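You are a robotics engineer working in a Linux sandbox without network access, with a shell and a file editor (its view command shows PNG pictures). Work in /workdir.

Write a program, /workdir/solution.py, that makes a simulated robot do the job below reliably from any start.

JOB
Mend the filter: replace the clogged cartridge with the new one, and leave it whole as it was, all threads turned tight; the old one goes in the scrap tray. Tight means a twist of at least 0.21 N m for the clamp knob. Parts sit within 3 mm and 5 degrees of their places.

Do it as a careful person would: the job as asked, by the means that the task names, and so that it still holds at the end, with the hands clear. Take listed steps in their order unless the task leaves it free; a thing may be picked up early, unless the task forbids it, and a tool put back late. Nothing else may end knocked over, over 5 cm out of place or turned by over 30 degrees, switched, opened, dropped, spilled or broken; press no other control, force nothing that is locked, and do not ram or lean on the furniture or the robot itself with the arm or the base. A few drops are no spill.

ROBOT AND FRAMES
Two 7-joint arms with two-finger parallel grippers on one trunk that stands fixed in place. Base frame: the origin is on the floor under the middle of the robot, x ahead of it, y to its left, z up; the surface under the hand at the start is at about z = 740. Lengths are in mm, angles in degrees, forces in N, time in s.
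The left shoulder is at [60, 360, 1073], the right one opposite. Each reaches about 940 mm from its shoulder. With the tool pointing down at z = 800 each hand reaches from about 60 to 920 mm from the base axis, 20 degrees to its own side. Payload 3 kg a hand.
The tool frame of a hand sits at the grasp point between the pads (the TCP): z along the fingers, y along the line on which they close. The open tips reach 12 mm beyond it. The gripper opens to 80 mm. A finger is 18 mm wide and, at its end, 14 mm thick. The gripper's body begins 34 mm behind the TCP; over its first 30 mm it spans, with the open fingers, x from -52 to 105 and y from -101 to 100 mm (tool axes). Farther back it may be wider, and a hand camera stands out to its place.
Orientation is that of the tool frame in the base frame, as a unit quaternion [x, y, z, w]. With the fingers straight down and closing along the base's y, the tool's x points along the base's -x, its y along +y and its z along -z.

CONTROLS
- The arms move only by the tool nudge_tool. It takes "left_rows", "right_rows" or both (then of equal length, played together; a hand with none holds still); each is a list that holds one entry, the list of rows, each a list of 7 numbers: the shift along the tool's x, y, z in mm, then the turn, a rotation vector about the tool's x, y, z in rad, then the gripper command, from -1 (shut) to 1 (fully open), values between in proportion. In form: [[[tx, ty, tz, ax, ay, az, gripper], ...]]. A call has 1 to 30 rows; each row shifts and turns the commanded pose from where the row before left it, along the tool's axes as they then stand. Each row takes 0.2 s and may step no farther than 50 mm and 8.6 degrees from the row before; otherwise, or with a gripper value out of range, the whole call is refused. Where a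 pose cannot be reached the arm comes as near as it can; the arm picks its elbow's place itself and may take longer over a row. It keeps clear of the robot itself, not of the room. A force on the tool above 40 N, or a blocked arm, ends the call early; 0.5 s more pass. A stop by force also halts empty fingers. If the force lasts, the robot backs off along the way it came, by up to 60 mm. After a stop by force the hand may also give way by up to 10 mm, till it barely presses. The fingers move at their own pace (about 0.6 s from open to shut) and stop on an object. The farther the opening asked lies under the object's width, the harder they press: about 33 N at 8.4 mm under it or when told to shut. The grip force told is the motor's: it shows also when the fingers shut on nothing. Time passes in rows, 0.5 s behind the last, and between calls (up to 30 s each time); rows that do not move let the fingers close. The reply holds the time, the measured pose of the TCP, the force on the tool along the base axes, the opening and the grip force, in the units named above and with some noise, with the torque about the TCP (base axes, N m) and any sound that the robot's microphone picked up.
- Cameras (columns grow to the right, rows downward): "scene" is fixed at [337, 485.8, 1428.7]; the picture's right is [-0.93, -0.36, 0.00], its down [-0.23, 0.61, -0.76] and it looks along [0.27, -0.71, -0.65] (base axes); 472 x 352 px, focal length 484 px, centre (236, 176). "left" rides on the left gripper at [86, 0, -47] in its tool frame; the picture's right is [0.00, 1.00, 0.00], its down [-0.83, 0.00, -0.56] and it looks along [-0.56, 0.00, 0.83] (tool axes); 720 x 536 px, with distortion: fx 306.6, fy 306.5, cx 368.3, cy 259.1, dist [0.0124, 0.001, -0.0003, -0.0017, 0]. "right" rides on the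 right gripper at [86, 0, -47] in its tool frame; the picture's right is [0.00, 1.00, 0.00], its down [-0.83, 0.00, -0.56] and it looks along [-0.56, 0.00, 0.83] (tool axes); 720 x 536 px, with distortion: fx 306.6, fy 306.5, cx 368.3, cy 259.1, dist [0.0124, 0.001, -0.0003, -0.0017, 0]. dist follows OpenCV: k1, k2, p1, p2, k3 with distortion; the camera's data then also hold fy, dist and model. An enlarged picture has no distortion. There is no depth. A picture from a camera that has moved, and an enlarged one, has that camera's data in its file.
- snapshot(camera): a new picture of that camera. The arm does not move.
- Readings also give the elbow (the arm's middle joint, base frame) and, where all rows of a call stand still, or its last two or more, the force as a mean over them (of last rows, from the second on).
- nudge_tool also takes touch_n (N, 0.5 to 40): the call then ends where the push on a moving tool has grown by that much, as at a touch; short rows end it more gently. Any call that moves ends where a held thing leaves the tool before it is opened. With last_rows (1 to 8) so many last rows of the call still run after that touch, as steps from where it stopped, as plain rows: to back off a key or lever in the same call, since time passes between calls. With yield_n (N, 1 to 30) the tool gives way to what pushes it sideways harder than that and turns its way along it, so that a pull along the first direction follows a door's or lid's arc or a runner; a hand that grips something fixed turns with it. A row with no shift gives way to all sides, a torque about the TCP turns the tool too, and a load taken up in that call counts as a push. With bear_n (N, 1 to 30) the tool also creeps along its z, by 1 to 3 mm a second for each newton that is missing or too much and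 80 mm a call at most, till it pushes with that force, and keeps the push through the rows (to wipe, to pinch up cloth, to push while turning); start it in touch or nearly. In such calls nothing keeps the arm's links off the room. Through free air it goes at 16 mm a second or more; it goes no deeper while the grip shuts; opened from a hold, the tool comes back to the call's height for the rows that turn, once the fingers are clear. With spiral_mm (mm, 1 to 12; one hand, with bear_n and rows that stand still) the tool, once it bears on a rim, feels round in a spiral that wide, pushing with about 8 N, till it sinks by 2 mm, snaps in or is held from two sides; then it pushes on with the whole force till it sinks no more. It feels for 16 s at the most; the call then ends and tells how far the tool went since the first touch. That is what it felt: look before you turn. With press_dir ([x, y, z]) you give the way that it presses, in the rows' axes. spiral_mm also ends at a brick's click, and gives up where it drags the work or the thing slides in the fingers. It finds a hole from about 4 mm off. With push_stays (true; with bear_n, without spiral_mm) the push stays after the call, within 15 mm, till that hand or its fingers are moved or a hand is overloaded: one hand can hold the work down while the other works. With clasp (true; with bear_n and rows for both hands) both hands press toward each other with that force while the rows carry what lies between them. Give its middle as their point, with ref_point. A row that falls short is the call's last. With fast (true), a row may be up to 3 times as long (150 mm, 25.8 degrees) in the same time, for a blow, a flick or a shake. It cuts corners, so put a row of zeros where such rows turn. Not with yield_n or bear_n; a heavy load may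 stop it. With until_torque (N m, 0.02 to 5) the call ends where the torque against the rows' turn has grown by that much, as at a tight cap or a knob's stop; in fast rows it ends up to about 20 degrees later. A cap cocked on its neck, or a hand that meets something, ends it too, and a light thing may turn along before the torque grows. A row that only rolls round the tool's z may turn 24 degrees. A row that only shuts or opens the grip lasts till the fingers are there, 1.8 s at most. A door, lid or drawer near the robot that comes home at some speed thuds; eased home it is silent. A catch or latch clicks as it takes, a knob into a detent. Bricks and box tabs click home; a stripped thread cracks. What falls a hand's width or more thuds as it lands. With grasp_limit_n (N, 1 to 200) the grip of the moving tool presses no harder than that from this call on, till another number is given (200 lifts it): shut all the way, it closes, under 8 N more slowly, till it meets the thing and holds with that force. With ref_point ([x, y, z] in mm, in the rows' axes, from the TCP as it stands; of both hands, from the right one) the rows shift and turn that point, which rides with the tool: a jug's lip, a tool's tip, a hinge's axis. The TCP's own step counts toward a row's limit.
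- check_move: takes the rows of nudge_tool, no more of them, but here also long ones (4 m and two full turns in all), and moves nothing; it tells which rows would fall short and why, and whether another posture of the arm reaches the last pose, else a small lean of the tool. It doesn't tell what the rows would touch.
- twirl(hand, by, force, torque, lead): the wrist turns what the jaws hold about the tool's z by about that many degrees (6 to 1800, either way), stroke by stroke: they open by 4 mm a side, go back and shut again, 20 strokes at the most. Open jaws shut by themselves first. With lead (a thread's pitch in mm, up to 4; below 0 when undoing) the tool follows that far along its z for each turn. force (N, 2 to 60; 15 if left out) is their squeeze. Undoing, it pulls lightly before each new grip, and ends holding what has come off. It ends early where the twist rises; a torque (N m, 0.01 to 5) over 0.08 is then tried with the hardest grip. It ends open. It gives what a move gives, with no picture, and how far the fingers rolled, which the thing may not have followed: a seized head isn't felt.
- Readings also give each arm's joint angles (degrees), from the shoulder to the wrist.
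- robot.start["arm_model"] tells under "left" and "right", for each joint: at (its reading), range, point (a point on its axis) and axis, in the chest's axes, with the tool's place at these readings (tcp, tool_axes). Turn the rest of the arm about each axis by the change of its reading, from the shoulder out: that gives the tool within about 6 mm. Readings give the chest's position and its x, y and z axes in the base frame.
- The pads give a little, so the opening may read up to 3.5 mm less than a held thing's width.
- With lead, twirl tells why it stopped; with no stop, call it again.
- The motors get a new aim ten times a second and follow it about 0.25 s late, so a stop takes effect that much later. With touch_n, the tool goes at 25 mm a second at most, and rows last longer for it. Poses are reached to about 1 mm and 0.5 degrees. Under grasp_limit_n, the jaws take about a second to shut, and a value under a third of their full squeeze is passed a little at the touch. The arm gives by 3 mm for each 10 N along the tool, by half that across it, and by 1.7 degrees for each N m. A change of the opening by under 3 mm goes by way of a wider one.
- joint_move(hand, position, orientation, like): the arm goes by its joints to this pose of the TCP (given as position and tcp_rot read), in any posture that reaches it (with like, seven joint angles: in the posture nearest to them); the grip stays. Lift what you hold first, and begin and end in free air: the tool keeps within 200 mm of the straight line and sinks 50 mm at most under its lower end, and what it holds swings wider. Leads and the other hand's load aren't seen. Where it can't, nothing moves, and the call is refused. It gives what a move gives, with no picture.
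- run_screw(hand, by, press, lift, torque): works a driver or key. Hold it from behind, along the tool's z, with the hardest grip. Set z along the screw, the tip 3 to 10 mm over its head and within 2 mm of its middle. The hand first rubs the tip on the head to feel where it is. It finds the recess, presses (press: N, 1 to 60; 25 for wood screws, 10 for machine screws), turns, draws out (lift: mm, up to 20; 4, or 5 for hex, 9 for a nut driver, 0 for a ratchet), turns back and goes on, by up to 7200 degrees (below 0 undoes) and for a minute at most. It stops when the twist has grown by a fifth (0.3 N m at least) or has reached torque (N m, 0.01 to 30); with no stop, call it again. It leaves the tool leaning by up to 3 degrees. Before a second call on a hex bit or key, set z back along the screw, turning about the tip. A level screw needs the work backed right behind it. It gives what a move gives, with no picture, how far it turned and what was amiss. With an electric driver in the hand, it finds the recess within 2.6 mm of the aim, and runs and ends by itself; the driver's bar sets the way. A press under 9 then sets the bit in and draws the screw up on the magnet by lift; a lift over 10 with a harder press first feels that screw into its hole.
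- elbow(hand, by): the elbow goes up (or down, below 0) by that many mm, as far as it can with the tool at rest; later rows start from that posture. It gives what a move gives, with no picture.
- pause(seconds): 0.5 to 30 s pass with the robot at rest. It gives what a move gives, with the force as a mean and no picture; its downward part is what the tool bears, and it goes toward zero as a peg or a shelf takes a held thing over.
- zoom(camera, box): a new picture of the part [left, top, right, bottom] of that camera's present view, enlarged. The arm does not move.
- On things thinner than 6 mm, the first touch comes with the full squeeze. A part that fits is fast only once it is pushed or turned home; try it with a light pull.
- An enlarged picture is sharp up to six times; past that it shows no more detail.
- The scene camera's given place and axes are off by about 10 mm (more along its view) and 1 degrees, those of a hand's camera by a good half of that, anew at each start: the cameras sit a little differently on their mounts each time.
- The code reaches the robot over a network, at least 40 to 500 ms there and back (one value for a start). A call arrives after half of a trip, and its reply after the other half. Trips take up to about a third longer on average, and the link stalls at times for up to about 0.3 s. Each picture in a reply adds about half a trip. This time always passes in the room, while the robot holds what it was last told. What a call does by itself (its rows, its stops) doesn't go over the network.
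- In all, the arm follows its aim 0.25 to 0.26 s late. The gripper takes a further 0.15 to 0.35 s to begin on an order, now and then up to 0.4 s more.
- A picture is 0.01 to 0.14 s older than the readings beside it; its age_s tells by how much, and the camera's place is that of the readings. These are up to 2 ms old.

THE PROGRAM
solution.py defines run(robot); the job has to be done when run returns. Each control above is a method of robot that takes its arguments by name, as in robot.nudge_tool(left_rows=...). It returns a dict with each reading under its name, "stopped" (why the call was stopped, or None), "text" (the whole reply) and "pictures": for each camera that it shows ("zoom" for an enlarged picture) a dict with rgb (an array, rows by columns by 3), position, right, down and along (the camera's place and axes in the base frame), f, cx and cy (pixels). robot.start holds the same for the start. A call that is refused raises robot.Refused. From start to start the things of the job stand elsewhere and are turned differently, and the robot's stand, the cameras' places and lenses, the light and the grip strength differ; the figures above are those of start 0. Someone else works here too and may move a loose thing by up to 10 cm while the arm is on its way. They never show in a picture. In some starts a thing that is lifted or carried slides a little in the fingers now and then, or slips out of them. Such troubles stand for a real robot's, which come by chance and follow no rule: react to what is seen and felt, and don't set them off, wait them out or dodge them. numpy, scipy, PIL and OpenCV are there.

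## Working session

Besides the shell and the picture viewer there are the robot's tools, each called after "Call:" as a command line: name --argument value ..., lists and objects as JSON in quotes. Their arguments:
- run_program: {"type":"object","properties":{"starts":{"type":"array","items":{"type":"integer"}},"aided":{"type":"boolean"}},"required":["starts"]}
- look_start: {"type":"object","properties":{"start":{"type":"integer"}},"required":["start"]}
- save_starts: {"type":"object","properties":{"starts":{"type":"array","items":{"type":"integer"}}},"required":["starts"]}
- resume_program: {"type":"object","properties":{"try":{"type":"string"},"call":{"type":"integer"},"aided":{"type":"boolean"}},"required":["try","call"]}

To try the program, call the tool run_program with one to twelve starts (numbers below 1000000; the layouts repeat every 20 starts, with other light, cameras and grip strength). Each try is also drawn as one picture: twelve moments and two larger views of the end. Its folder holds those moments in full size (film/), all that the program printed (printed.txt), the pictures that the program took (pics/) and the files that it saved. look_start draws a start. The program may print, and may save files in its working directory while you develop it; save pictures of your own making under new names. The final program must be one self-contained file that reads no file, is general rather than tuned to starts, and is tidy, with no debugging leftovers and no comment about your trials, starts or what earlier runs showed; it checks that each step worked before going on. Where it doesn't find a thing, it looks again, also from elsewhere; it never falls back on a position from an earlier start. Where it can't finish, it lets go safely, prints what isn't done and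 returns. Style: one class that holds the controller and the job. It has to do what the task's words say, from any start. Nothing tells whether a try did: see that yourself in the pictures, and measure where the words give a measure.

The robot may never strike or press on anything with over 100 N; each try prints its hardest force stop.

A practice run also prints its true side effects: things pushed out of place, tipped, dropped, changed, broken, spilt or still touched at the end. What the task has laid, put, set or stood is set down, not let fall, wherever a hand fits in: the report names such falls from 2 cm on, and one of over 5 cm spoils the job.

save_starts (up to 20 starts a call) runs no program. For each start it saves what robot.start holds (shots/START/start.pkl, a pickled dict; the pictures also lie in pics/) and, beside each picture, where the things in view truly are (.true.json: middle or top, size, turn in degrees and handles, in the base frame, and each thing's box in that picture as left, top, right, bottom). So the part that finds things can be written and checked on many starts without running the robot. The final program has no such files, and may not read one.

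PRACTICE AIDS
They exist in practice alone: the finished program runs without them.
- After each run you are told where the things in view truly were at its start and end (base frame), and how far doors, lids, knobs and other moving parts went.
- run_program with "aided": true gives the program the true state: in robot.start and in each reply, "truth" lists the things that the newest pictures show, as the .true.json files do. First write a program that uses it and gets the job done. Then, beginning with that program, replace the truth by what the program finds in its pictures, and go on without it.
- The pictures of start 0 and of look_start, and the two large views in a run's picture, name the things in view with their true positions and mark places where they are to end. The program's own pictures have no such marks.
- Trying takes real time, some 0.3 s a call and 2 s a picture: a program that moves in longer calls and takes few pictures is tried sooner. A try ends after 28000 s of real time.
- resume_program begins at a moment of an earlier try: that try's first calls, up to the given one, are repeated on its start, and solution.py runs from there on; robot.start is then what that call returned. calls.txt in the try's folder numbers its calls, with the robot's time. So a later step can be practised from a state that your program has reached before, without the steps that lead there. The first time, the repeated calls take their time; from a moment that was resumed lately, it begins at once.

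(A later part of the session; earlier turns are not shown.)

Call:
run_program --starts '[516,517,518,519,520,521,522,523,524,525,526,527]'

```text
start 516: the program ran to its end; ended at 826 s after 327 calls; force stops 0; side effects: none; picture: runs/040_start516/film.png
truly, at the start (base frame, mm): filter base middle [544.0, 151.0, 817.0], turned -100.0 degrees; new cartridge middle [709.0, 201.0, 770.0], turned -10.0 degrees; filter hood middle [544.0, 151.0, 839.0], turned -100.0 degrees; clamp knob middle [544.0, 151.0, 897.0], turned -100.0 degrees; scrap top [630.0, -34.0, 744.0], turned -29.0 degrees; hose plug middle [395.0, 545.0, 747.0], turned -180.0 degrees; hose plug middle [350.0, 500.0, 747.0], turned -180.0 degrees; hose plug middle [305.0, 465.0, 747.0], turned -180.0 degrees; scrap tray middle [630.0, -34.0, 754.0], turned -29.0 degrees
truly, at the end (base frame, mm): filter base middle [546.0, 149.0, 817.0], turned -107.0 degrees; filter hood middle [546.0, 148.0, 839.0], turned -107.0 degrees; clamp knob middle [546.0, 149.0, 897.0], turned -9.0 degrees; clogged cartridge middle [632.0, -33.0, 774.0], turned -72.0 degrees; scrap top [630.0, -34.0, 744.0], turned -29.0 degrees; dropping funnel middle [502.0, -500.0, 846.0], turned -90.0 degrees; yellow thermometer middle [580.0, -500.0, 861.0], turned -90.0 degrees; bulb condenser middle [666.0, -500.0, 850.0], turned -90.0 degrees
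The filter is mended.

start 517: the program ran to its end; ended at 781 s after 343 calls; force stops 0; side effects: none; picture: runs/040_start517/film.png
truly, at the start (base frame, mm): filter base middle [642.0, 130.0, 817.0], turned -78.0 degrees; new cartridge middle [523.0, 196.0, 770.0], turned -105.0 degrees; filter hood middle [642.0, 130.0, 839.0], turned -78.0 degrees; clamp knob middle [642.0, 130.0, 897.0], turned -78.0 degrees; scrap top [565.0, -105.0, 744.0], turned -90.0 degrees; yellow thermometer middle [630.0, -350.0, 861.0], turned -90.0 degrees; dropping funnel middle [552.0, -350.0, 846.0], turned -90.0 degrees; scrap tray middle [565.0, -105.0, 754.0], turned -90.0 degrees; bulb condenser middle [716.0, -350.0, 850.0], turned -90.0 degrees; glassware holder middle [630.0, -350.0, 782.0], turned -90.0 degrees; leaflet middle [816.0, 125.0, 873.0], turned -88.0 degrees
truly, at the end (base frame, mm): filter base middle [641.0, 129.0, 817.0], turned -78.0 degrees; filter hood middle [640.0, 129.0, 839.0], turned -77.0 degrees; clamp knob middle [641.0, 129.0, 897.0], turned -19.0 degrees; clogged cartridge middle [564.0, -105.0, 774.0], turned -166.0 degrees; scrap top [565.0, -105.0, 744.0], turned -90.0 degrees; dropping funnel middle [552.0, -350.0, 846.0], turned -90.0 degrees; yellow thermometer middle [630.0, -350.0, 861.0], turned -90.0 degrees; bulb condenser middle [716.0, -350.0, 850.0], turned -90.0 degrees
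The filter is mended.

start 518: the program ran to its end; ended at 687 s after 325 calls; force stops 0; side effects: none; picture: runs/040_start518/film.png
truly, at the start (base frame, mm): filter base middle [616.0, -92.0, 817.0], turned -12.0 degrees; new cartridge middle [714.0, 67.0, 770.0], turned 157.0 degrees; filter hood middle [616.0, -92.0, 839.0], turned -12.0 degrees; clamp knob middle [616.0, -92.0, 897.0], turned -12.0 degrees; scrap top [515.0, -305.0, 744.0], turned -90.0 degrees; dropping funnel middle [502.0, -550.0, 846.0], turned -90.0 degrees; yellow thermometer middle [580.0, -550.0, 861.0], turned -90.0 degrees; scrap tray middle [515.0, -305.0, 754.0], turned -90.0 degrees; bulb condenser middle [666.0, -550.0, 850.0], turned -90.0 degrees; glassware holder middle [580.0, -550.0, 782.0], turned -90.0 degrees
truly, at the end (base frame, mm): filter base middle [615.0, -92.0, 817.0], turned -13.0 degrees; filter hood middle [615.0, -93.0, 839.0], turned -13.0 degrees; clamp knob middle [615.0, -92.0, 897.0], turned 55.0 degrees; clogged cartridge middle [513.0, -306.0, 774.0], turned -76.0 degrees; scrap top [515.0, -305.0, 744.0], turned -90.0 degrees; dropping funnel middle [502.0, -550.0, 846.0], turned -90.0 degrees; yellow thermometer middle [580.0, -550.0, 861.0], turned -90.0 degrees; bulb condenser middle [666.0, -550.0, 850.0], turned -90.0 degrees; scrap tray middle [515.0, -305.0, 754.0], turned -90.0 degrees
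The filter is mended.

start 519: the program ran to its end; ended at 708 s after 310 calls; force stops 0; side effects: none; picture: runs/040_start519/film.png
truly, at the start (base frame, mm): filter base middle [540.0, 46.0, 817.0], turned -108.0 degrees; new cartridge middle [649.0, 157.0, 770.0], turned 90.0 degrees; filter hood middle [540.0, 46.0, 839.0], turned -108.0 degrees; clamp knob middle [540.0, 46.0, 897.0], turned -108.0 degrees; scrap top [567.0, -124.0, 744.0], turned 129.0 degrees; leaflet middle [823.0, -176.0, 873.0], turned -88.0 degrees; yellow thermometer middle [580.0, -550.0, 861.0], turned -90.0 degrees; bulb condenser middle [666.0, -550.0, 850.0], turned -90.0 degrees; scrap tray middle [567.0, -124.0, 754.0], turned 129.0 degrees; dropping funnel middle [502.0, -550.0, 846.0], turned -90.0 degrees; glassware holder middle [580.0, -550.0, 782.0], turned -90.0 degrees
truly, at the end (base frame, mm): filter base middle [542.0, 41.0, 817.0], turned -109.0 degrees; filter hood middle [542.0, 42.0, 839.0], turned -109.0 degrees; clamp knob middle [542.0, 41.0, 897.0], turned 113.0 degrees; clogged cartridge middle [567.0, -124.0, 774.0], turned -87.0 degrees; scrap top [567.0, -124.0, 744.0], turned 129.0 degrees; dropping funnel middle [502.0, -550.0, 846.0], turned -90.0 degrees; yellow thermometer middle [580.0, -550.0, 861.0], turned -90.0 degrees; bulb condenser middle [666.0, -550.0, 850.0], turned -90.0 degrees; hose plug middle [350.0, 450.0, 747.0], turned -180.0 degrees; hose plug middle [395.0, 495.0, 747.0], turned -180.0 degrees; hose plug middle [305.0, 415.0, 747.0], turned -180.0 degrees
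The filter is mended.

start 520: the program ran to its end; ended at 732 s after 343 calls; force stops 0; side effects: none; picture: runs/040_start520/film.png
truly, at the start (base frame, mm): filter base middle [636.0, -99.0, 817.0], turned -97.0 degrees; new cartridge middle [590.0, 101.0, 770.0], turned 17.0 degrees; filter hood middle [636.0, -99.0, 839.0], turned -97.0 degrees; clamp knob middle [636.0, -99.0, 897.0], turned -97.0 degrees; scrap top [565.0, -255.0, 744.0], turned -90.0 degrees; yellow thermometer middle [630.0, -500.0, 861.0], turned -90.0 degrees; dropping funnel middle [552.0, -500.0, 846.0], turned -90.0 degrees; bulb condenser middle [716.0, -500.0, 850.0], turned -90.0 degrees; scrap tray middle [565.0, -255.0, 754.0], turned -90.0 degrees; glassware holder middle [630.0, -500.0, 782.0], turned -90.0 degrees
truly, at the end (base frame, mm): filter base middle [635.0, -99.0, 817.0], turned -98.0 degrees; filter hood middle [634.0, -99.0, 839.0], turned -98.0 degrees; clamp knob middle [635.0, -99.0, 897.0], turned -65.0 degrees; clogged cartridge middle [564.0, -255.0, 774.0], turned -5.0 degrees; scrap top [565.0, -255.0, 744.0], turned -90.0 degrees; dropping funnel middle [552.0, -500.0, 846.0], turned -90.0 degrees; yellow thermometer middle [630.0, -500.0, 861.0], turned -90.0 degrees; hose plug middle [355.0, 465.0, 747.0], turned -180.0 degrees; hose plug middle [400.0, 500.0, 747.0], turned -180.0 degrees; hose plug middle [445.0, 545.0, 747.0], turned -180.0 degrees; bulb condenser middle [716.0, -500.0, 850.0], turned -90.0 degrees
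The filter is mended.

start 521: the program ran to its end; ended at 743 s after 322 calls; force stops 0; side effects: none; picture: runs/040_start521/film.png
truly, at the start (base frame, mm): filter base middle [556.0, 2.0, 817.0], turned -141.0 degrees; new cartridge middle [651.0, 119.0, 770.0], turned 84.0 degrees; filter hood middle [556.0, 2.0, 839.0], turned -141.0 degrees; clamp knob middle [556.0, 2.0, 897.0], turned -141.0 degrees; scrap top [565.0, -205.0, 744.0], turned -90.0 degrees; scrap tray middle [565.0, -205.0, 754.0], turned -90.0 degrees; yellow thermometer middle [630.0, -450.0, 861.0], turned -90.0 degrees; dropping funnel middle [552.0, -450.0, 846.0], turned -90.0 degrees; bulb condenser middle [716.0, -450.0, 850.0], turned -90.0 degrees; glassware holder middle [630.0, -450.0, 782.0], turned -90.0 degrees
truly, at the end (base frame, mm): filter base middle [555.0, 3.0, 817.0], turned -140.0 degrees; filter hood middle [554.0, 3.0, 839.0], turned -139.0 degrees; clamp knob middle [555.0, 3.0, 897.0], turned -4.0 degrees; clogged cartridge middle [563.0, -205.0, 774.0], turned 170.0 degrees; scrap top [565.0, -205.0, 744.0], turned -90.0 degrees; dropping funnel middle [552.0, -450.0, 846.0], turned -90.0 degrees; yellow thermometer middle [630.0, -450.0, 861.0], turned -90.0 degrees; bulb condenser middle [716.0, -450.0, 850.0], turned -90.0 degrees
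The filter is mended.

start 522: the program ran to its end; ended at 697 s after 313 calls; force stops 0; side effects: none; picture: runs/040_start522/film.png
truly, at the start (base frame, mm): filter base middle [584.0, 180.0, 817.0], turned -110.0 degrees; new cartridge middle [609.0, 36.0, 770.0], turned -79.0 degrees; filter hood middle [584.0, 180.0, 839.0], turned -110.0 degrees; clamp knob middle [584.0, 180.0, 897.0], turned -110.0 degrees; scrap top [565.0, -155.0, 744.0], turned -90.0 degrees; leaflet middle [787.0, -53.0, 873.0], turned -83.0 degrees; scrap tray middle [565.0, -155.0, 754.0], turned -90.0 degrees; yellow thermometer middle [630.0, -400.0, 861.0], turned -90.0 degrees; dropping funnel middle [552.0, -400.0, 846.0], turned -90.0 degrees
truly, at the end (base frame, mm): filter base middle [583.0, 180.0, 817.0], turned -110.0 degrees; filter hood middle [583.0, 180.0, 839.0], turned -110.0 degrees; clamp knob middle [583.0, 180.0, 897.0], turned -61.0 degrees; clogged cartridge middle [565.0, -156.0, 774.0], turned 77.0 degrees; scrap top [565.0, -155.0, 744.0], turned -90.0 degrees; dropping funnel middle [552.0, -400.0, 846.0], turned -90.0 degrees; yellow thermometer middle [630.0, -400.0, 861.0], turned -90.0 degrees; bulb condenser middle [716.0, -400.0, 850.0], turned -90.0 degrees
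The filter is mended.

start 523: the program ran to its end; ended at 738 s after 335 calls; force stops 0; side effects: none; picture: runs/040_start523/film.png
truly, at the start (base frame, mm): filter base middle [609.0, 15.0, 817.0], turned -82.0 degrees; new cartridge middle [654.0, 275.0, 770.0], turned 87.0 degrees; filter hood middle [609.0, 15.0, 839.0], turned -82.0 degrees; clamp knob middle [609.0, 15.0, 897.0], turned -82.0 degrees; scrap top [515.0, -155.0, 744.0], turned -90.0 degrees; yellow thermometer middle [580.0, -400.0, 861.0], turned -90.0 degrees; bulb condenser middle [666.0, -400.0, 850.0], turned -90.0 degrees; dropping funnel middle [502.0, -400.0, 846.0], turned -90.0 degrees; scrap tray middle [515.0, -155.0, 754.0], turned -90.0 degrees; glassware holder middle [580.0, -400.0, 782.0], turned -90.0 degrees
truly, at the end (base frame, mm): filter base middle [608.0, 16.0, 817.0], turned -81.0 degrees; filter hood middle [608.0, 16.0, 839.0], turned -80.0 degrees; clamp knob middle [608.0, 16.0, 897.0], turned -116.0 degrees; clogged cartridge middle [514.0, -157.0, 774.0], turned -124.0 degrees; scrap top [515.0, -155.0, 744.0], turned -90.0 degrees; dropping funnel middle [502.0, -400.0, 846.0], turned -90.0 degrees; yellow thermometer middle [580.0, -400.0, 861.0], turned -90.0 degrees; bulb condenser middle [666.0, -400.0, 850.0], turned -90.0 degrees; glassware holder middle [580.0, -400.0, 782.0], turned -90.0 degrees
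The filter is mended.

start 524: the program ran to its end; ended at 818 s after 337 calls; force stops 0; side effects: none; picture: runs/040_start524/film.png
truly, at the start (base frame, mm): filter base middle [597.0, -64.0, 817.0], turned -129.0 degrees; new cartridge middle [719.0, -98.0, 770.0], turned -161.0 degrees; filter hood middle [597.0, -64.0, 839.0], turned -129.0 degrees; clamp knob middle [597.0, -64.0, 897.0], turned -129.0 degrees; scrap top [565.0, -255.0, 744.0], turned -90.0 degrees; yellow thermometer middle [630.0, -500.0, 861.0], turned -90.0 degrees; dropping funnel middle [552.0, -500.0, 846.0], turned -90.0 degrees; bulb condenser middle [716.0, -500.0, 850.0], turned -90.0 degrees; scrap tray middle [565.0, -255.0, 754.0], turned -90.0 degrees; glassware holder middle [630.0, -500.0, 782.0], turned -90.0 degrees
truly, at the end (base frame, mm): filter base middle [593.0, -66.0, 817.0], turned -128.0 degrees; filter hood middle [593.0, -65.0, 839.0], turned -128.0 degrees; clamp knob middle [593.0, -66.0, 897.0], turned 108.0 degrees; clogged cartridge middle [565.0, -256.0, 774.0], turned -86.0 degrees; scrap top [565.0, -255.0, 744.0], turned -90.0 degrees; dropping funnel middle [552.0, -500.0, 846.0], turned -90.0 degrees; yellow thermometer middle [630.0, -500.0, 861.0], turned -90.0 degrees; hose plug middle [355.0, 465.0, 747.0], turned -180.0 degrees; hose plug middle [400.0, 500.0, 747.0], turned -180.0 degrees; bulb condenser middle [716.0, -500.0, 850.0], turned -90.0 degrees; hose plug middle [445.0, 545.0, 747.0], turned -180.0 degrees
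Trying again, as something is in the right hand's way.
The filter is mended.

start 525: the program ran to its end; ended at 744 s after 332 calls; force stops 0; side effects: none; picture: runs/040_start525/film.png
truly, at the start (base frame, mm): filter base middle [484.0, -108.0, 817.0], turned -55.0 degrees; new cartridge middle [618.0, -106.0, 770.0], turned 74.0 degrees; filter hood middle [484.0, -108.0, 839.0], turned -55.0 degrees; clamp knob middle [484.0, -108.0, 897.0], turned -55.0 degrees; scrap top [515.0, -255.0, 744.0], turned -90.0 degrees; dropping funnel middle [502.0, -500.0, 846.0], turned -90.0 degrees; yellow thermometer middle [580.0, -500.0, 861.0], turned -90.0 degrees; bulb condenser middle [666.0, -500.0, 850.0], turned -90.0 degrees; scrap tray middle [515.0, -255.0, 754.0], turned -90.0 degrees; glassware holder middle [580.0, -500.0, 782.0], turned -90.0 degrees
truly, at the end (base frame, mm): filter base middle [483.0, -109.0, 817.0], turned -57.0 degrees; filter hood middle [483.0, -110.0, 839.0], turned -57.0 degrees; clamp knob middle [483.0, -109.0, 897.0], turned -131.0 degrees; clogged cartridge middle [514.0, -254.0, 774.0], turned -11.0 degrees; scrap top [515.0, -255.0, 744.0], turned -90.0 degrees; dropping funnel middle [502.0, -500.0, 846.0], turned -90.0 degrees; yellow thermometer middle [580.0, -500.0, 861.0], turned -90.0 degrees; bulb condenser middle [666.0, -500.0, 850.0], turned -90.0 degrees; hose plug middle [350.0, 500.0, 747.0], turned -180.0 degrees; hose plug middle [305.0, 465.0, 747.0], turned -180.0 degrees; scrap tray middle [515.0, -255.0, 754.0], turned -90.0 degrees; glassware holder middle [580.0, -500.0, 782.0], turned -90.0 degrees
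Trying again, as something is in the right hand's way.
The filter is mended.

start 526: the program ran to its end; ended at 790 s after 330 calls; force stops 0; side effects: none; picture: runs/040_start526/film.png
truly, at the start (base frame, mm): filter base middle [606.0, 56.0, 817.0], turned -103.0 degrees; new cartridge middle [712.0, 105.0, 770.0], turned -153.0 degrees; filter hood middle [606.0, 56.0, 839.0], turned -103.0 degrees; clamp knob middle [606.0, 56.0, 897.0], turned -103.0 degrees; scrap top [615.0, -155.0, 744.0], turned -90.0 degrees; dropping funnel middle [602.0, -400.0, 846.0], turned -90.0 degrees; yellow thermometer middle [680.0, -400.0, 861.0], turned -90.0 degrees; bulb condenser middle [766.0, -400.0, 850.0], turned -90.0 degrees; scrap tray middle [615.0, -155.0, 754.0], turned -90.0 degrees; glassware holder middle [680.0, -400.0, 782.0], turned -90.0 degrees
truly, at the end (base frame, mm): filter base middle [609.0, 57.0, 817.0], turned -102.0 degrees; filter hood middle [610.0, 56.0, 839.0], turned -101.0 degrees; clamp knob middle [609.0, 57.0, 897.0], turned 55.0 degrees; clogged cartridge middle [614.0, -155.0, 774.0], turned -118.0 degrees; scrap top [615.0, -155.0, 744.0], turned -90.0 degrees; dropping funnel middle [602.0, -400.0, 846.0], turned -90.0 degrees; yellow thermometer middle [680.0, -400.0, 861.0], turned -90.0 degrees
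The filter is mended.

start 527: the program ran to its end; ended at 1029 s after 425 calls; force stops 0; side effects: none; picture: runs/040_start527/film.png
truly, at the start (base frame, mm): filter base middle [543.0, 64.0, 817.0], turned -124.0 degrees; new cartridge middle [664.0, 86.0, 770.0], turned -126.0 degrees; filter hood middle [543.0, 64.0, 839.0], turned -124.0 degrees; clamp knob middle [543.0, 64.0, 897.0], turned -124.0 degrees; scrap top [515.0, -155.0, 744.0], turned -90.0 degrees; yellow thermometer middle [580.0, -400.0, 861.0], turned -90.0 degrees; bulb condenser middle [666.0, -400.0, 850.0], turned -90.0 degrees; dropping funnel middle [502.0, -400.0, 846.0], turned -90.0 degrees; scrap tray middle [515.0, -155.0, 754.0], turned -90.0 degrees
truly, at the end (base frame, mm): filter base middle [535.0, 68.0, 817.0], turned -129.0 degrees; filter hood middle [535.0, 67.0, 839.0], turned -173.0 degrees; clamp knob middle [535.0, 68.0, 897.0], turned 50.0 degrees; clogged cartridge middle [515.0, -155.0, 774.0], turned -55.0 degrees; scrap top [515.0, -155.0, 744.0], turned -90.0 degrees; dropping funnel middle [502.0, -400.0, 846.0], turned -90.0 degrees; yellow thermometer middle [580.0, -400.0, 861.0], turned -90.0 degrees; bulb condenser middle [666.0, -400.0, 850.0], turned -90.0 degrees; glassware holder middle [580.0, -400.0, 782.0], turned -90.0 degrees
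Trying again, as the knob has caught on its thread.
Trying again, as the hood has slipped out.
Trying again, as the hood doesn't sit in the fingers as it should.
The filter is mended.
```

View /workdir/runs/040_start527/film.png

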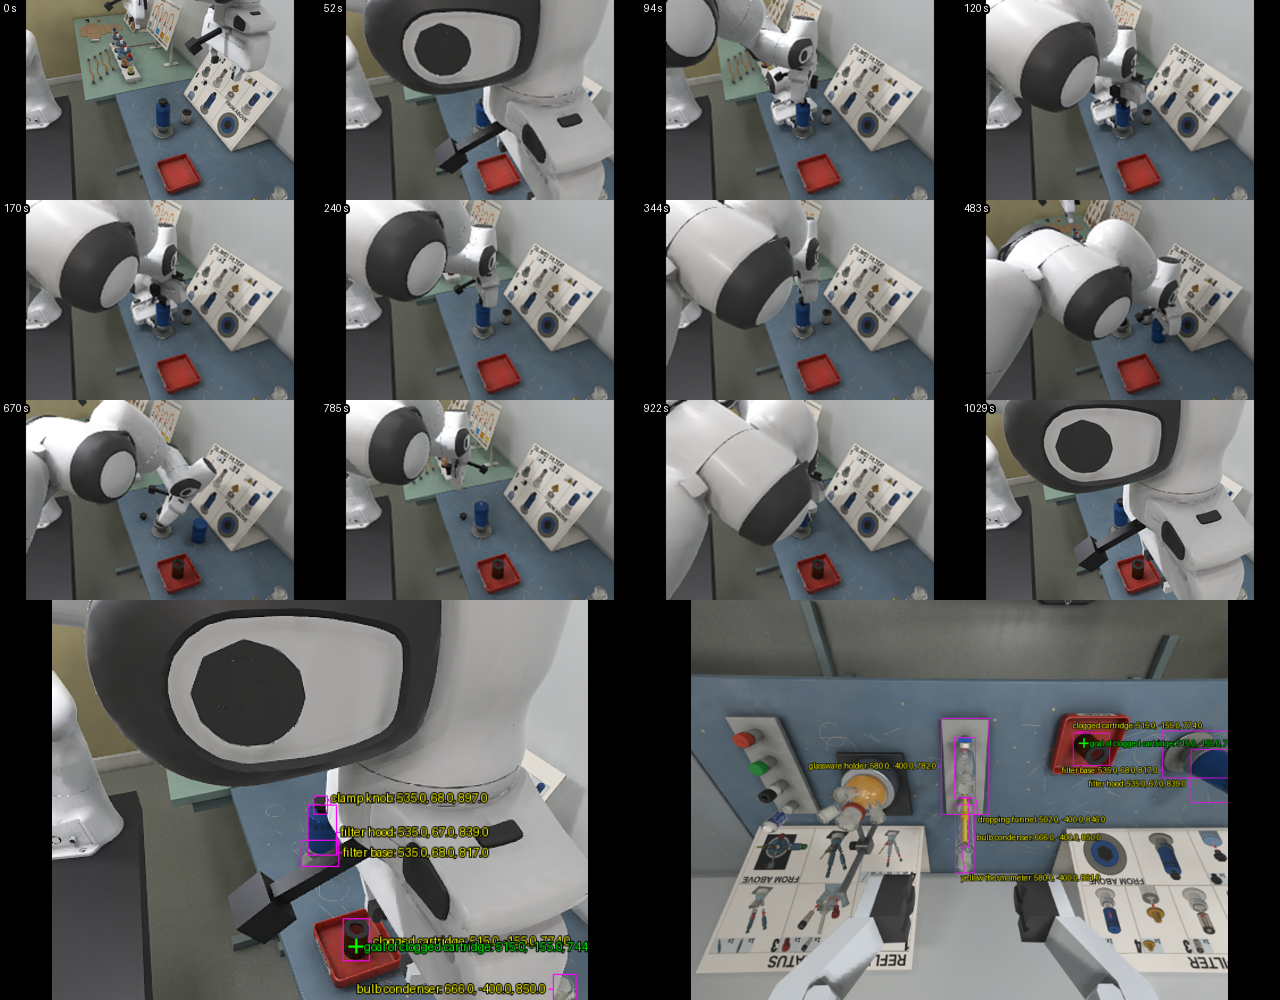

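```bash
cd /workdir && sed -n 420,900p solution.py
```

```text
                            for colour in colours], axis=0)
            shown += np.isfinite(tone[..., 0])
        return hits, shown

    def calibrate(self, shots):
        """Find how the cameras truly sit: rays to the same feature have to meet."""
        sift = cv2.SIFT_create(2500, contrastThreshold=0.015, enable_precise_upscale=True)
        features = {}
        for index, shot in enumerate(shots):
            keys, marks = sift.detectAndCompute(cv2.cvtColor(shot["rgb"], cv2.COLOR_RGB2GRAY), None)
            if len(keys) > 10:
                pixels = np.array([[key.pt] for key in keys])
                flat = cv2.undistortPoints(pixels, shot["lens"], shot["dist"])[:, 0]
                features[index] = (self.unit(np.c_[flat, np.ones(len(flat))]),
                                   np.sqrt(marks / marks.sum(1, keepdims=True)))
        pairs, rays = [], []
        for i, j in itertools.combinations(features, 2):
            likeness = features[i][1] @ features[j][1].T
            match = likeness.argmax(1)
            second, best = np.partition(likeness, -2, axis=1)[:, -2:].T
            mutual = likeness.argmax(0)[match] == np.arange(len(match))
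            sure = mutual & (1 - best < 0.7 * (1 - second))
            pairs += [(i, j)] * sure.sum()
            rays += list(np.stack([features[i][0][sure], features[j][0][match[sure]]], axis=1))
        if len(pairs) < 200:
            raise RuntimeError("the pictures show too little to calibrate the cameras")
        pairs, rays = np.array(pairs), np.array(rays)
        camera = [list(SIDE).index(shot["hand"]) for shot in shots]
        eyes, axes = (np.array([shot[key] for shot in shots]) for key in ("eye", "axes"))

        def misses(mountings):
            """By how many pixels the rays miss each other, and whether at a likely distance."""
            each = mountings.reshape(2, 6)[camera]
            eye = eyes + np.einsum("nij,nj->ni", axes, each[:, :3])
            a, b = np.einsum("nkij,nkj->kni", (axes @ self.turn(each[:, 3:]))[pairs], rays)
            line, normal = eye[pairs[:, 1]] - eye[pairs[:, 0]], np.cross(a, b)
            across = np.array([np.cross(line, a), np.cross(line, b)])
            depth = (across * normal).sum(2) / ((normal ** 2).sum(1) + 1e-12)
            miss = (line * normal).sum(1) / np.sqrt((across ** 2).sum((0, 2)) + 1e-12)
            return miss * shots[0]["lens"][0, 0], ((depth > 120) & (depth < 1200)).all(0)

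        mountings = np.zeros(12)
        for gate in (12, 4, 1.5, 1):
            miss, likely = misses(mountings)
            used = likely & (np.abs(miss) < gate)
            if used.sum() < 150:
                raise RuntimeError("the pictures don't agree")
            mountings = least_squares(lambda x, used=used: misses(x)[0][used], mountings,
                                      loss="cauchy", f_scale=gate / 4).x
        self.mounting = dict(zip(SIDE, mountings.reshape(2, 6)))

    # ------------------------------------------------------------------ outlines

    def outline(self, name, foot, axes, eye):
        """Points along a part's rims and flanks as seen from the eye, with their tangents."""
        x, y, _ = (eye - foot) @ axes
        points, tangents = [], []
        for radius, height, *lobes in PARTS[name]["rims"]:
            bearings = np.linspace(0, 360, max(16, int(radius * np.pi)), endpoint=False)
            radii = radius + sum(lobes) * np.cos(np.radians(6 * bearings))
            rim = radii[:, None] * self.level(bearings) + height * UP
            points.append(rim)
            tangents.append(self.unit(np.roll(rim, -1, 0) - np.roll(rim, 1, 0)))
        for radius, low, high in PARTS[name]["solids"][:1 if name == "knob" else None]:
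            if np.hypot(x, y) > radius:
                heights = np.arange(low + 1, high, 2)[:, None]
                for side in (-1, 1):
                    bearing = np.arctan2(y, x) + side * np.arccos(radius / np.hypot(x, y))
                    points.append(radius * self.level(np.degrees(bearing)) + heights * UP)
                    tangents.append(np.tile(UP, (len(heights), 1)))
        return foot + np.vstack(points) @ axes.T, np.vstack(tangents) @ axes.T

    @staticmethod
    def hidden(points, eye, things):
        behind = np.zeros(len(points), bool)
        for name, (foot, axes) in things.items():
            start, ray = (points - foot) @ axes, (eye - points) @ axes + 1e-9
            nearest = -(start * ray)[:, :2].sum(1) / (ray[:, :2] ** 2).sum(1)
            for radius, low, high in PARTS[name]["solids"]:
                faces = (np.array([[low + 0.3], [high - 0.3]]) - start[:, 2]) / ray[:, 2]
                enter, leave = np.sort(np.clip(faces, 0, 1), axis=0)
                passing = start + np.clip(nearest, enter, leave)[:, None] * ray
                behind |= (leave > enter) & (np.hypot(*passing[:, :2].T) < radius - 0.3)
        return behind

    def edges(self, view, group, moves, pivot, reach):
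        """Across each visible outline point: the pixels that each move shifts it by, and the
        picture's contrast at each pixel within reach."""
        points, tangents = map(np.vstack, zip(*[self.outline(name, *pose, view["eye"])
                                                for name, pose in group.items()]))
        pixels = self.project(view, points)
        shown = np.isfinite(self.sample(view["rgb"], pixels)[:, 0])
        shown &= ~self.hidden(points, view["eye"], {**self.things, **group})
        points, tangents, pixels = points[shown], tangents[shown], pixels[shown]
        along = self.unit(self.project(view, points + 0.1 * tangents) - pixels)
        across = along[:, ::-1] * [1, -1]
        shifts = moves[:, None, :3] + np.cross(np.radians(moves[:, None, 3:]), points - pivot)
        slopes = ((self.project(view, points + shifts / 100) - pixels) * across).sum(2).T * 100
        lines = pixels[:, None] + np.arange(-reach - 1, reach + 2)[:, None] * across[:, None]
        lines = np.mean([self.sample(view["rgb"], lines + k * along[:, None])
                         for k in range(-2, 3)], axis=0)
        light = np.nansum(lines, axis=(1, 2)) / (np.isfinite(lines).sum((1, 2)) + 1) + 10
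        contrast = np.linalg.norm(lines[:, 2:] - lines[:, :-2], axis=2) / light[:, None]
        return slopes, np.nan_to_num(contrast)

    @staticmethod
    def moves(shift=(0, 0, 0), turn=(0, 0, 0), axes=np.eye(3)):
        """The ways in which a fit may shift and turn a thing, each as far as it may go."""
        both = np.diag([*shift, *turn]) @ np.kron(np.eye(2), axes.T)
        return both[both.any(axis=1)]

    def fit(self, views, group, moves):
        """Move a group of parts till their outlines lie on edges: first the best of a grid of
        moves, then least squares. Give the group and the share of its outline that is borne out."""
        foot, axes = next(iter(group.values()))
        pivot, amounts = foot + 20 * axes[:, 2], np.zeros(len(moves))

        def moved():
            shift, turn = (amounts @ moves)[:3], self.turn((amounts @ moves)[3:])
            return {name: (pivot + shift + turn @ (foot - pivot), turn @ axes)
                    for name, (foot, axes) in group.items()}

        def measure(reach):
            slopes, contrast = map(np.vstack, zip(*[
                self.edges(view, moved(), moves, pivot + (amounts @ moves)[:3], reach)
                for view in views]))
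            peaks = contrast == ndimage.maximum_filter1d(contrast, 3, axis=1)
            return slopes, contrast, peaks * contrast / (contrast + 0.12)

        count = {1: 41, 2: 31, 3: 15, 6: 5}.get(len(moves), 7)
        grid = np.array(list(itertools.product(np.linspace(-1, 1, count), repeat=len(moves))))
        slopes = measure(1)[0]
        for span in (1.0, 0.3):
            if len(slopes) < 30:
                return group, 0.0
            size = span * np.percentile(np.linalg.norm(slopes, axis=1), 80)
            reach, slack = int(min(1.3 * size + 4, 120)), max(1.5, 2 * size / count)
            slopes, _, peaks = measure(reach)
            near = np.arange(-int(slack), int(slack) + 1)[None] / slack
            field = np.maximum(ndimage.grey_dilation(peaks, structure=-0.7 * near ** 2), 0)
            field = np.pad(field - field.mean(1, keepdims=True), ((0, 0), (1, 1)))
            some = np.arange(0, len(slopes), len(slopes) // 700 + 1)
            offsets = np.rint(span * grid @ slopes[some].T).astype(int)
            score = field[some, np.clip(offsets + reach + 1, 0, 2 * reach + 2)].sum(1)
            score -= 0.02 * len(some) * ((amounts + span * grid) ** 2).sum(1)
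            amounts = amounts + span * grid[score.argmax()]
        for slack in (1.5, 0.8, 0.6):
            slopes, contrast, peaks = measure(4)
            if len(slopes) < 30:
                return group, 0.0
            each = np.arange(len(slopes))
            best = (peaks[:, 1:-1] / (1 + np.arange(-3, 4) ** 2 / 4)).argmax(1) + 1
            before, top, after = (contrast[each, best + k] for k in (-1, 0, 1))
            bend = np.minimum(before - 2 * top + after, -1e-6)
            offsets = best - 4 + np.clip((before - after) / (2 * bend), -0.5, 0.5)
            change = np.zeros(len(moves))
            for _ in range(5):
                weights = peaks[each, best] ** 2 / (1 + ((offsets - slopes @ change) / slack) ** 2)
                change = np.linalg.solve((slopes.T * weights) @ slopes + 4 * np.eye(len(moves)),
                                         (slopes.T * weights) @ offsets - 4 * amounts)
            amounts = amounts + change
        borne_out = (np.abs(offsets - slopes @ change) < 1.2) & (peaks[each, best] > 0.4)
        return moved(), borne_out.mean()

    def insides(self, name, foot, axes):
        """Points within a part."""
        points = [0.75 * radius * self.level(bearing) + (low + share * (high - low)) * UP
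                  for radius, low, high in PARTS[name]["solids"][:3]
                  for share in (0.2, 0.8) for bearing in np.arange(0, 360, 45) + 40 * share]
        return foot + np.array(points) @ axes.T

    def match(self, views, group, moves, strict=False):
        """Fit a group and check its colours. Give it, and its merit or 0 if it isn't there."""
        if list(group) == ["knob"]:
            foot, axes = group["knob"]
            moves = np.vstack([moves, self.moves(turn=(0, 0, 12), axes=axes)])
            fits = [self.fit(views, {"knob": (foot, axes @ self.turn(spin * UP))}, moves)
                    for spin in (0, 20, 40)]
            group, share = max(fits, key=lambda fit: fit[1])
        else:
            group, share = self.fit(views, group, moves)
        coloured = self.coloured(views, group, strict)
        if strict:
            there = share > (0.55 if "base" in group else 0.68) and coloured > 0.75
        else:
            there = share > (0.42 if coloured > 0.55 else 0.7)
        return group, share * (0.5 + coloured) * there

    def coloured(self, views, group, whole):
        """The share of a group that has its colours; of what shows, or of most of the whole."""
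        hits = shown = probes = 0
        for (name, pose), view in itertools.product(group.items(), views):
            points, others = self.insides(name, *pose), {**self.things, **group}
            del others[name]
            points = points[~self.hidden(points, view["eye"], others)]
            more = self.votes([view], points, PARTS[name]["colours"])
            hits, shown, probes = hits + more[0].sum(), shown + more[1].sum(), probes + len(points)
        return hits / max(shown, 8, 0.75 * whole * probes / len(views))

    # ------------------------------------------------------------------ finding things

    def from_tray(self, points):
        """Distances from the tray's middle, along whichever of its sides they are longer."""
        return np.abs((points - self.tray[0]) @ self.tray[1])[..., :2].max(-1)

    def floor(self, point):
        """The height on which a thing stands at this point."""
        return TABLE + (TRAY_FLOOR if self.tray and self.from_tray(point) < TRAY_HALF else 0)

    def blobs(self, views, group):
        """Where a group that is given at x = y = 0 would have its colours: (score, group) each."""
        names = ["hood"] if "hood" in group else group
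        inside = np.vstack([self.insides(name, *group[name]) for name in names])
        colours = {colour for name in names for colour in PARTS[name]["colours"]}
        radius = max(self.apart(self.insides(name, *group[name]), UP).max() for name in group)
        around = (1.3 * radius + 15) * self.level(np.arange(0, 360, 30)) + TABLE * UP
        if self.room is None:
            open_cells = self.bench > -70
        else:
            last_seen = self.things[next(iter(group))][0]
            open_cells = (self.bench > 5) & (self.apart(GRID, last_seen) < 400)
        for name, (foot, _) in self.things.items():
            if name not in group and name not in self.astray and foot[2] < TABLE + 50:
                open_cells &= self.apart(GRID, foot) > 25
        score = np.zeros(open_cells.shape)
        for points, hues, weight in ((inside, colours, 1.0), (around, ["bench", "red"], 0.5)):
            hits, shown = self.votes(views, GRID[open_cells][:, None] + points, hues)
            score[open_cells] += weight * hits.sum(1) / (shown.sum(1) + len(points) / 2)
        score = ndimage.gaussian_filter(score, 0.7)
        peaks = (score == ndimage.maximum_filter(score, 7)) & (score > 0.45)
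        return [(value, {name: (foot + cell + (self.floor(cell) - TABLE) * UP, axes)
                         for name, (foot, axes) in group.items()})
                for value, cell in zip(score[peaks], GRID[peaks])]

    def group(self, name):
        """A part, or the whole filter if the part is on it."""
        names = ["base", *self.stack] if name == "base" or name in self.stack else [name]
        return {each: self.things[each] for each in names}

    def note(self, name, fits):
        """Keep the best of these fits. Tell whether it shows the part at all."""
        group, merit = max(fits, key=lambda fit: fit[1], default=(None, 0))
        if merit:
            self.things.update(group)
            self.astray.discard(name)
        return merit > 0

    def detect(self, name, views):
        """Search the views for a part that stands, or for the filter. Tell whether it shows."""
        group = self.group(name)
        shift = TABLE * UP - next(iter(group.values()))[0]
        blobs = self.blobs(views, {each: (foot + shift, np.eye(3))
                                   for each, (foot, _) in group.items()})
        return self.note(name, [self.match(views, group, self.moves((14, 14, 0)), strict=True)
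                                for _, group in sorted(blobs, key=lambda blob: -blob[0])[:6]])

    def resting_places(self, name, views, tilt):
        """Where a part that rests at this tilt would have its colours: (score, group) each."""
        on_hood = np.r_[self.things["base"][0][:2], PARTS["knob"]["seat"]]
        for bearing in range(0, 360, 30) if tilt % 180 else [0]:
            axes = self.turn(tilt * self.level(bearing))
            foot = (TABLE + self.extent(name, axes)) * UP - self.middle(name, 0, axes) * [1, 1, 0]
            yield from self.blobs(views, {name: (foot, axes)})
            # The knob is small enough to stay on the hood, beside the rod.
            for side in range(0, 360, 60) if name == "knob" else ():
                group = {name: (foot + on_hood + 20 * self.level(side), axes)}
                yield 1.3 * self.coloured(views, group, True), group

    def possible(self, name, foot, axes):
        """Tell whether a part can be there: neither sunk in the bench nor in the base."""
        middle = self.middle(name, foot, axes)
        return (foot[2] - self.extent(name, axes) > TABLE - 4
                and (middle[2] > TABLE + 50 or not self.on_filter(middle)))

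    def detect_fallen(self, name, views):
        """Search the views for a part that may stand, lie, lean or hang on the rod."""
        hanging = [{name: (self.things["base"][0] + height * UP, np.eye(3))}
                   for height in np.arange(PARTS[name]["seat"], 160, 12)]
        kinds = [[self.fit(views, group, self.moves((14, 14, 7), (14, 14, 0)))
                  for group in hanging if self.coloured(views, group, True) > 0.5]]
        for tilt in (0, *PARTS[name]["lies"]):
            blobs = sorted(self.resting_places(name, views, tilt), key=lambda blob: -blob[0])
            kinds.append([self.fit(views, group, self.moves((12, 12, 0), (0, 0, 20)))
                          for _, group in blobs[:20 if tilt % 180 else 5]])
        fits = []
        for guesses in kinds:
            for group, _ in sorted(guesses, key=lambda guess: -guess[1])[:3]:
                leaning, merit = self.match(
                    views, group, self.moves((4, 4, 4), (12, 12, 0), group[name][1]), True)
                # A part is only taken to lean on something if that fits clearly better.
                fits += [self.match(views, group, self.moves((4, 4, 0)), True),
                         (leaning, 0.85 * merit)]
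        if not self.note(name, [fit for fit in fits if self.possible(name, *fit[0][name])]):
            return False
        if name == "hood" and self.hood_reversed(views):
            self.things[name] = self.reverse(name, *self.things[name])
        return True

    def hood_reversed(self, views):
        """The hood's outline is the same both ways. Tell whether its slots show at its foot."""
        (foot, axes), ((radius, _, length),) = self.things["hood"], PARTS["hood"]["solids"]
        outward = self.level(np.arange(0, 360, 4)) @ axes.T
        rings = foot + radius * outward + np.array([[[SLOTS]], [[length - SLOTS]]]) * axes[:, 2]
        stripes = np.zeros(2)
        for view in views:
            light = np.log(self.sample(view["rgb"], self.project(view, rings)).sum(2) + 20)
            change = np.abs(2 * light - np.roll(light, 3, axis=1) - np.roll(light, -3, axis=1))
            shown = np.isfinite(change) & ((self.unit(view["eye"] - rings) * outward).sum(2) > 0.5)
            shown &= [~self.hidden(ring, view["eye"], self.things) for ring in rings]
            stripes += change[:, shown.all(0)].sum(1)
        return stripes[1] > 1.15 * stripes[0]

    def locate(self, name, views):
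        """Find a part in the views, where it was or else round there. Tell whether it shows."""
        standing = self.upright(self.things[name][1])
        moves = self.moves((10, 10, 0), (0, 0, 0 if standing else 15))
        return (self.note(name, [self.match(views, self.group(name), moves)])
                or standing and self.detect(name, views))

    def locate_tray(self, views):
        hits, shown = self.votes(views, GRID + (TABLE + TRAY_RIM - 4) * UP, ["red"])
        red = ndimage.binary_closing((hits > shown / 2) & (self.bench > -90), iterations=2)
        labels, count = ndimage.label(ndimage.binary_opening(red))
        for label in range(1, count + 1):
            middle, sides, turn = cv2.minAreaRect(np.float32(GRID[labels == label][:, :2]))
            if np.abs(np.array(sides) + CELL - 2 * TRAY_HALF).max() < 22:
                self.tray = np.r_[middle, TABLE], self.turn(turn * UP)
                return True
        return False

    def lookouts(self, hand):
        self.work_with(hand)
        for lookout in LOOKOUTS:
            self.go_high(hand, lookout)
            yield self.snap(hand)

    def search(self, name):
        """Look over the bench with one hand, and if need be with the other, for a thing."""
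        for hand in (self.hand, self.other(self.hand)):
            views = [self.develop(shot) for shot in self.lookouts(hand)]
            if name != "base":
                self.locate("base", views)
            for some in (views, views[:2], views[2:4], views[3:]):
                if (self.locate_tray(some) if name == "tray" else
                        self.detect(name, some) if name == "base" else
                        self.detect_fallen(name, some)):
                    return
        raise RuntimeError(f"the {name} is nowhere to be seen")

    def sight(self, name, hand):
        """Look at a part or the filter, and tell how far it is from where it was thought to be."""
        foot = self.things[name][0]
        if not self.locate(name, [self.look(hand)]):
            self.astray.add("base" if name in self.stack else name)
            raise RuntimeError(f"the {name} isn't where it was")
        return self.apart(self.things[name][0], foot)

    def on_rod(self, name, height):
        """Look whether a part sits on the filter at this height, and note it in the stack if so."""
        view = self.look(self.hand)
        stack, self.stack = self.stack, [each for each in self.stack if each != name]
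        self.things[name] = self.things["base"][0] + height * UP, np.eye(3)
        self.locate("base", [view])
        place = self.things["base"][0] + height * UP
        group, merit = self.match([view], {name: (place, np.eye(3))}, self.moves((3, 3, 4)))
        there = merit > 0 and np.abs(group[name][0] - place).max() < 2.5
        if there:
            self.things[name] = np.r_[group[name][0][:2], place[2]], group[name][1]
            self.astray.discard(name)
        self.stack = [*self.stack, name] if there else stack
        return there

    def measure_load(self, view):
        """Measure where the held part sits in the fingers, in which it may have slid."""
        name, foot, axes = self.held
        point, tool = self.pose(self.hand)
        group = {name: (point + tool @ foot, tool @ axes)}
        group, _ = self.fit([view], group, self.moves((0, 0, 28)))
        group, merit = self.match([view], group, self.moves((4, 3, 5), axes=tool))
        if not merit:
            raise RuntimeError(f"the {name} doesn't sit in the fingers as it should")
        self.things.update(group)
        self.held = name, tool.T @ (group[name][0] - point), tool.T @ group[name][1]

    def survey(self):
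        """Calibrate the cameras, find the filter, the cartridge and the tray, and map the bench."""
        shots = [shot for hand in SIDE for shot in self.lookouts(hand)]
        self.calibrate(shots)
        views = [self.develop(shot) for shot in shots]
        self.map_bench(views)
        self.stack, self.things = [OLD, "plate", "hood", "knob"], {}
        for names in (["base", *self.stack], [NEW]):
            self.things.update({name: (PARTS[name]["seat"] * UP, np.eye(3)) for name in names})
            subsets = (views, views[5:], views[:5], *([view] for view in views))
            if not any(self.detect(names[0], some) for some in subsets):
                raise RuntimeError(f"the {names[0]} is nowhere to be seen")
        if not self.locate_tray(views):
            self.search("tray")
        self.map_room()

    # ------------------------------------------------------------------ room to move

    @staticmethod
    def distances(cells):
        """Distance to the edge of a region, negative outside it."""
        inside, outside = map(ndimage.distance_transform_edt, (cells, ~cells))
        return CELL * (inside - outside)

    @staticmethod
    def on_map(distances, points):
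        index = np.rint((points[..., :2] - GRID[0, 0, :2]) / CELL).astype(int)
        index = np.clip(index, 0, np.array(distances.shape) - 1)
        return distances[index[..., 0], index[..., 1]]

    def map_bench(self, views):
        """Learn the bench's colour in each camera, and map where the bench lies bare."""
        top = GRID + TABLE * UP
        ahead = top[(np.abs(GRID[..., 0] - 570) < 90) & (np.abs(GRID[..., 1]) < 300)]
        for hand in SIDE:
            tones = np.vstack([self.sample(view["tone"], self.project(view, ahead))
                               for view in views if view["hand"] == hand])
            tones = tones[np.isfinite(tones[:, 0])]
            tone = np.median(tones, axis=0)
            for _ in range(5):
                unlike = np.linalg.norm((tones - tone) * [0.2, 1, 1], axis=1)
                tone = tones[unlike <= max(0.12, unlike.min())].mean(0)
            self.bench_tone[hand] = tone
        hits, shown = self.votes(views, top, ["bench"])
        bare = ndimage.binary_closing((hits >= 2) & (hits > 0.3 * shown), iterations=2)
        labels, _ = ndimage.label(ndimage.binary_opening(bare, iterations=3))
        largest = np.bincount(labels.ravel(), labels.ravel() > 0).argmax()
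        self.bench = self.distances(labels == largest)

    def map_room(self):
        """Add to the bench the places of the job's things, and the open air before it."""
        bare = (self.bench > 0) | (self.from_tray(GRID) < TRAY_HALF + 20)
        for name in ("base", NEW):
            bare |= self.apart(GRID, self.things[name][0]) < PARTS[name]["solids"][0][0] + 15
        bare = ndimage.binary_closing(bare, iterations=2)
        hull = np.zeros(bare.shape, np.uint8)
        cv2.fillConvexPoly(hull, cv2.convexHull(cv2.findNonZero(np.uint8(bare))), 1)
        front = hull.argmax(0)
        near = hull.any(0) & (front < np.median(front[hull.any(0)]) + 12)
        before = near & (np.arange(len(hull))[:, None] < front + 5)
        # Narrow bays are only things with the bench's colour on them.
        self.room = self.distances(self.distances(self.distances(bare | before) > 35) > -35)
        self.bench = self.distances(bare & (self.room > 0))

    def body(self, opening):
        """Balls (x, y, z, radius) in the tool's frame that stand for the hand and the wrist."""
        balls = [(x, side * (opening / 2 + out), z, 0) for x in (-9, 9) for side in (-1, 1)
                 for out, z in ((0, 12), (14, 12), (22, -10), (40, -34))]
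        for box in ([(-22, 22), (-101, 101), (-34, -34)], [(-32, 32), (-101, 101), (-112, -64)],
                    [(-53, -53), (-45, 45), (-89, -51)], [(73, 109), (-14, 14), (-80, -54)]):
            sides = [np.linspace(low, high, int((high - low) / 17 + 1.9)) for low, high in box]
            balls += [(*corner, 0) for corner in itertools.product(*sides)]
        return np.array(balls + [(0, 0, -125, 45), (0, 0, -165, 48), (0, 0, -WRIST, 55)])

    def forearm(self, hand, pose):
        """More such balls for the forearm, which rises to the elbow and bulges to one side."""
        axes = self.frame(*pose[3:])
        middle = (WRIST * axes[:, 2] - self.from_shoulder(hand, pose)) / 2
        elbow = (middle + np.sqrt(max(LIMB ** 2 - middle @ middle, 0)) * UP) @ axes
        crank = self.unit(elbow * [1, 1, 0])
        along, aside = self.unit(elbow - CRANK * crank), np.cross(UP, crank)
        return [(*(CRANK * crank - WRIST * UP + back * along + out * aside), radius)
                for back, out, radius in ((0, 0, 62), (0, 80, 55), (100, 40, 75))]

    def clearance(self, body, pose, ignore=()):
        """The least distance from a body at this pose to the things on and about the bench."""
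        points = pose[:3] + body[:, :3] @ self.frame(*pose[3:]).T
        gaps = [(np.abs(self.from_tray(points) - TRAY_HALF + 8) - 9,
                 points[:, 2] - TABLE - TRAY_RIM)]
        for name, (foot, axes) in self.things.items():
            if name not in ignore and not (self.held and name == self.held[0]):
                x, y, z = ((points - foot) @ axes).T
                gaps += [(np.hypot(x, y) - radius, np.maximum(low - z, z - high))
                         for radius, low, high in PARTS[name]["solids"]]
        gaps = np.array(gaps)
        known = np.linalg.norm(np.maximum(gaps, 0), axis=1) + np.minimum(gaps.max(1), 0)
        # Tall foreign things stand back from the edges of their feet and their tables.
```

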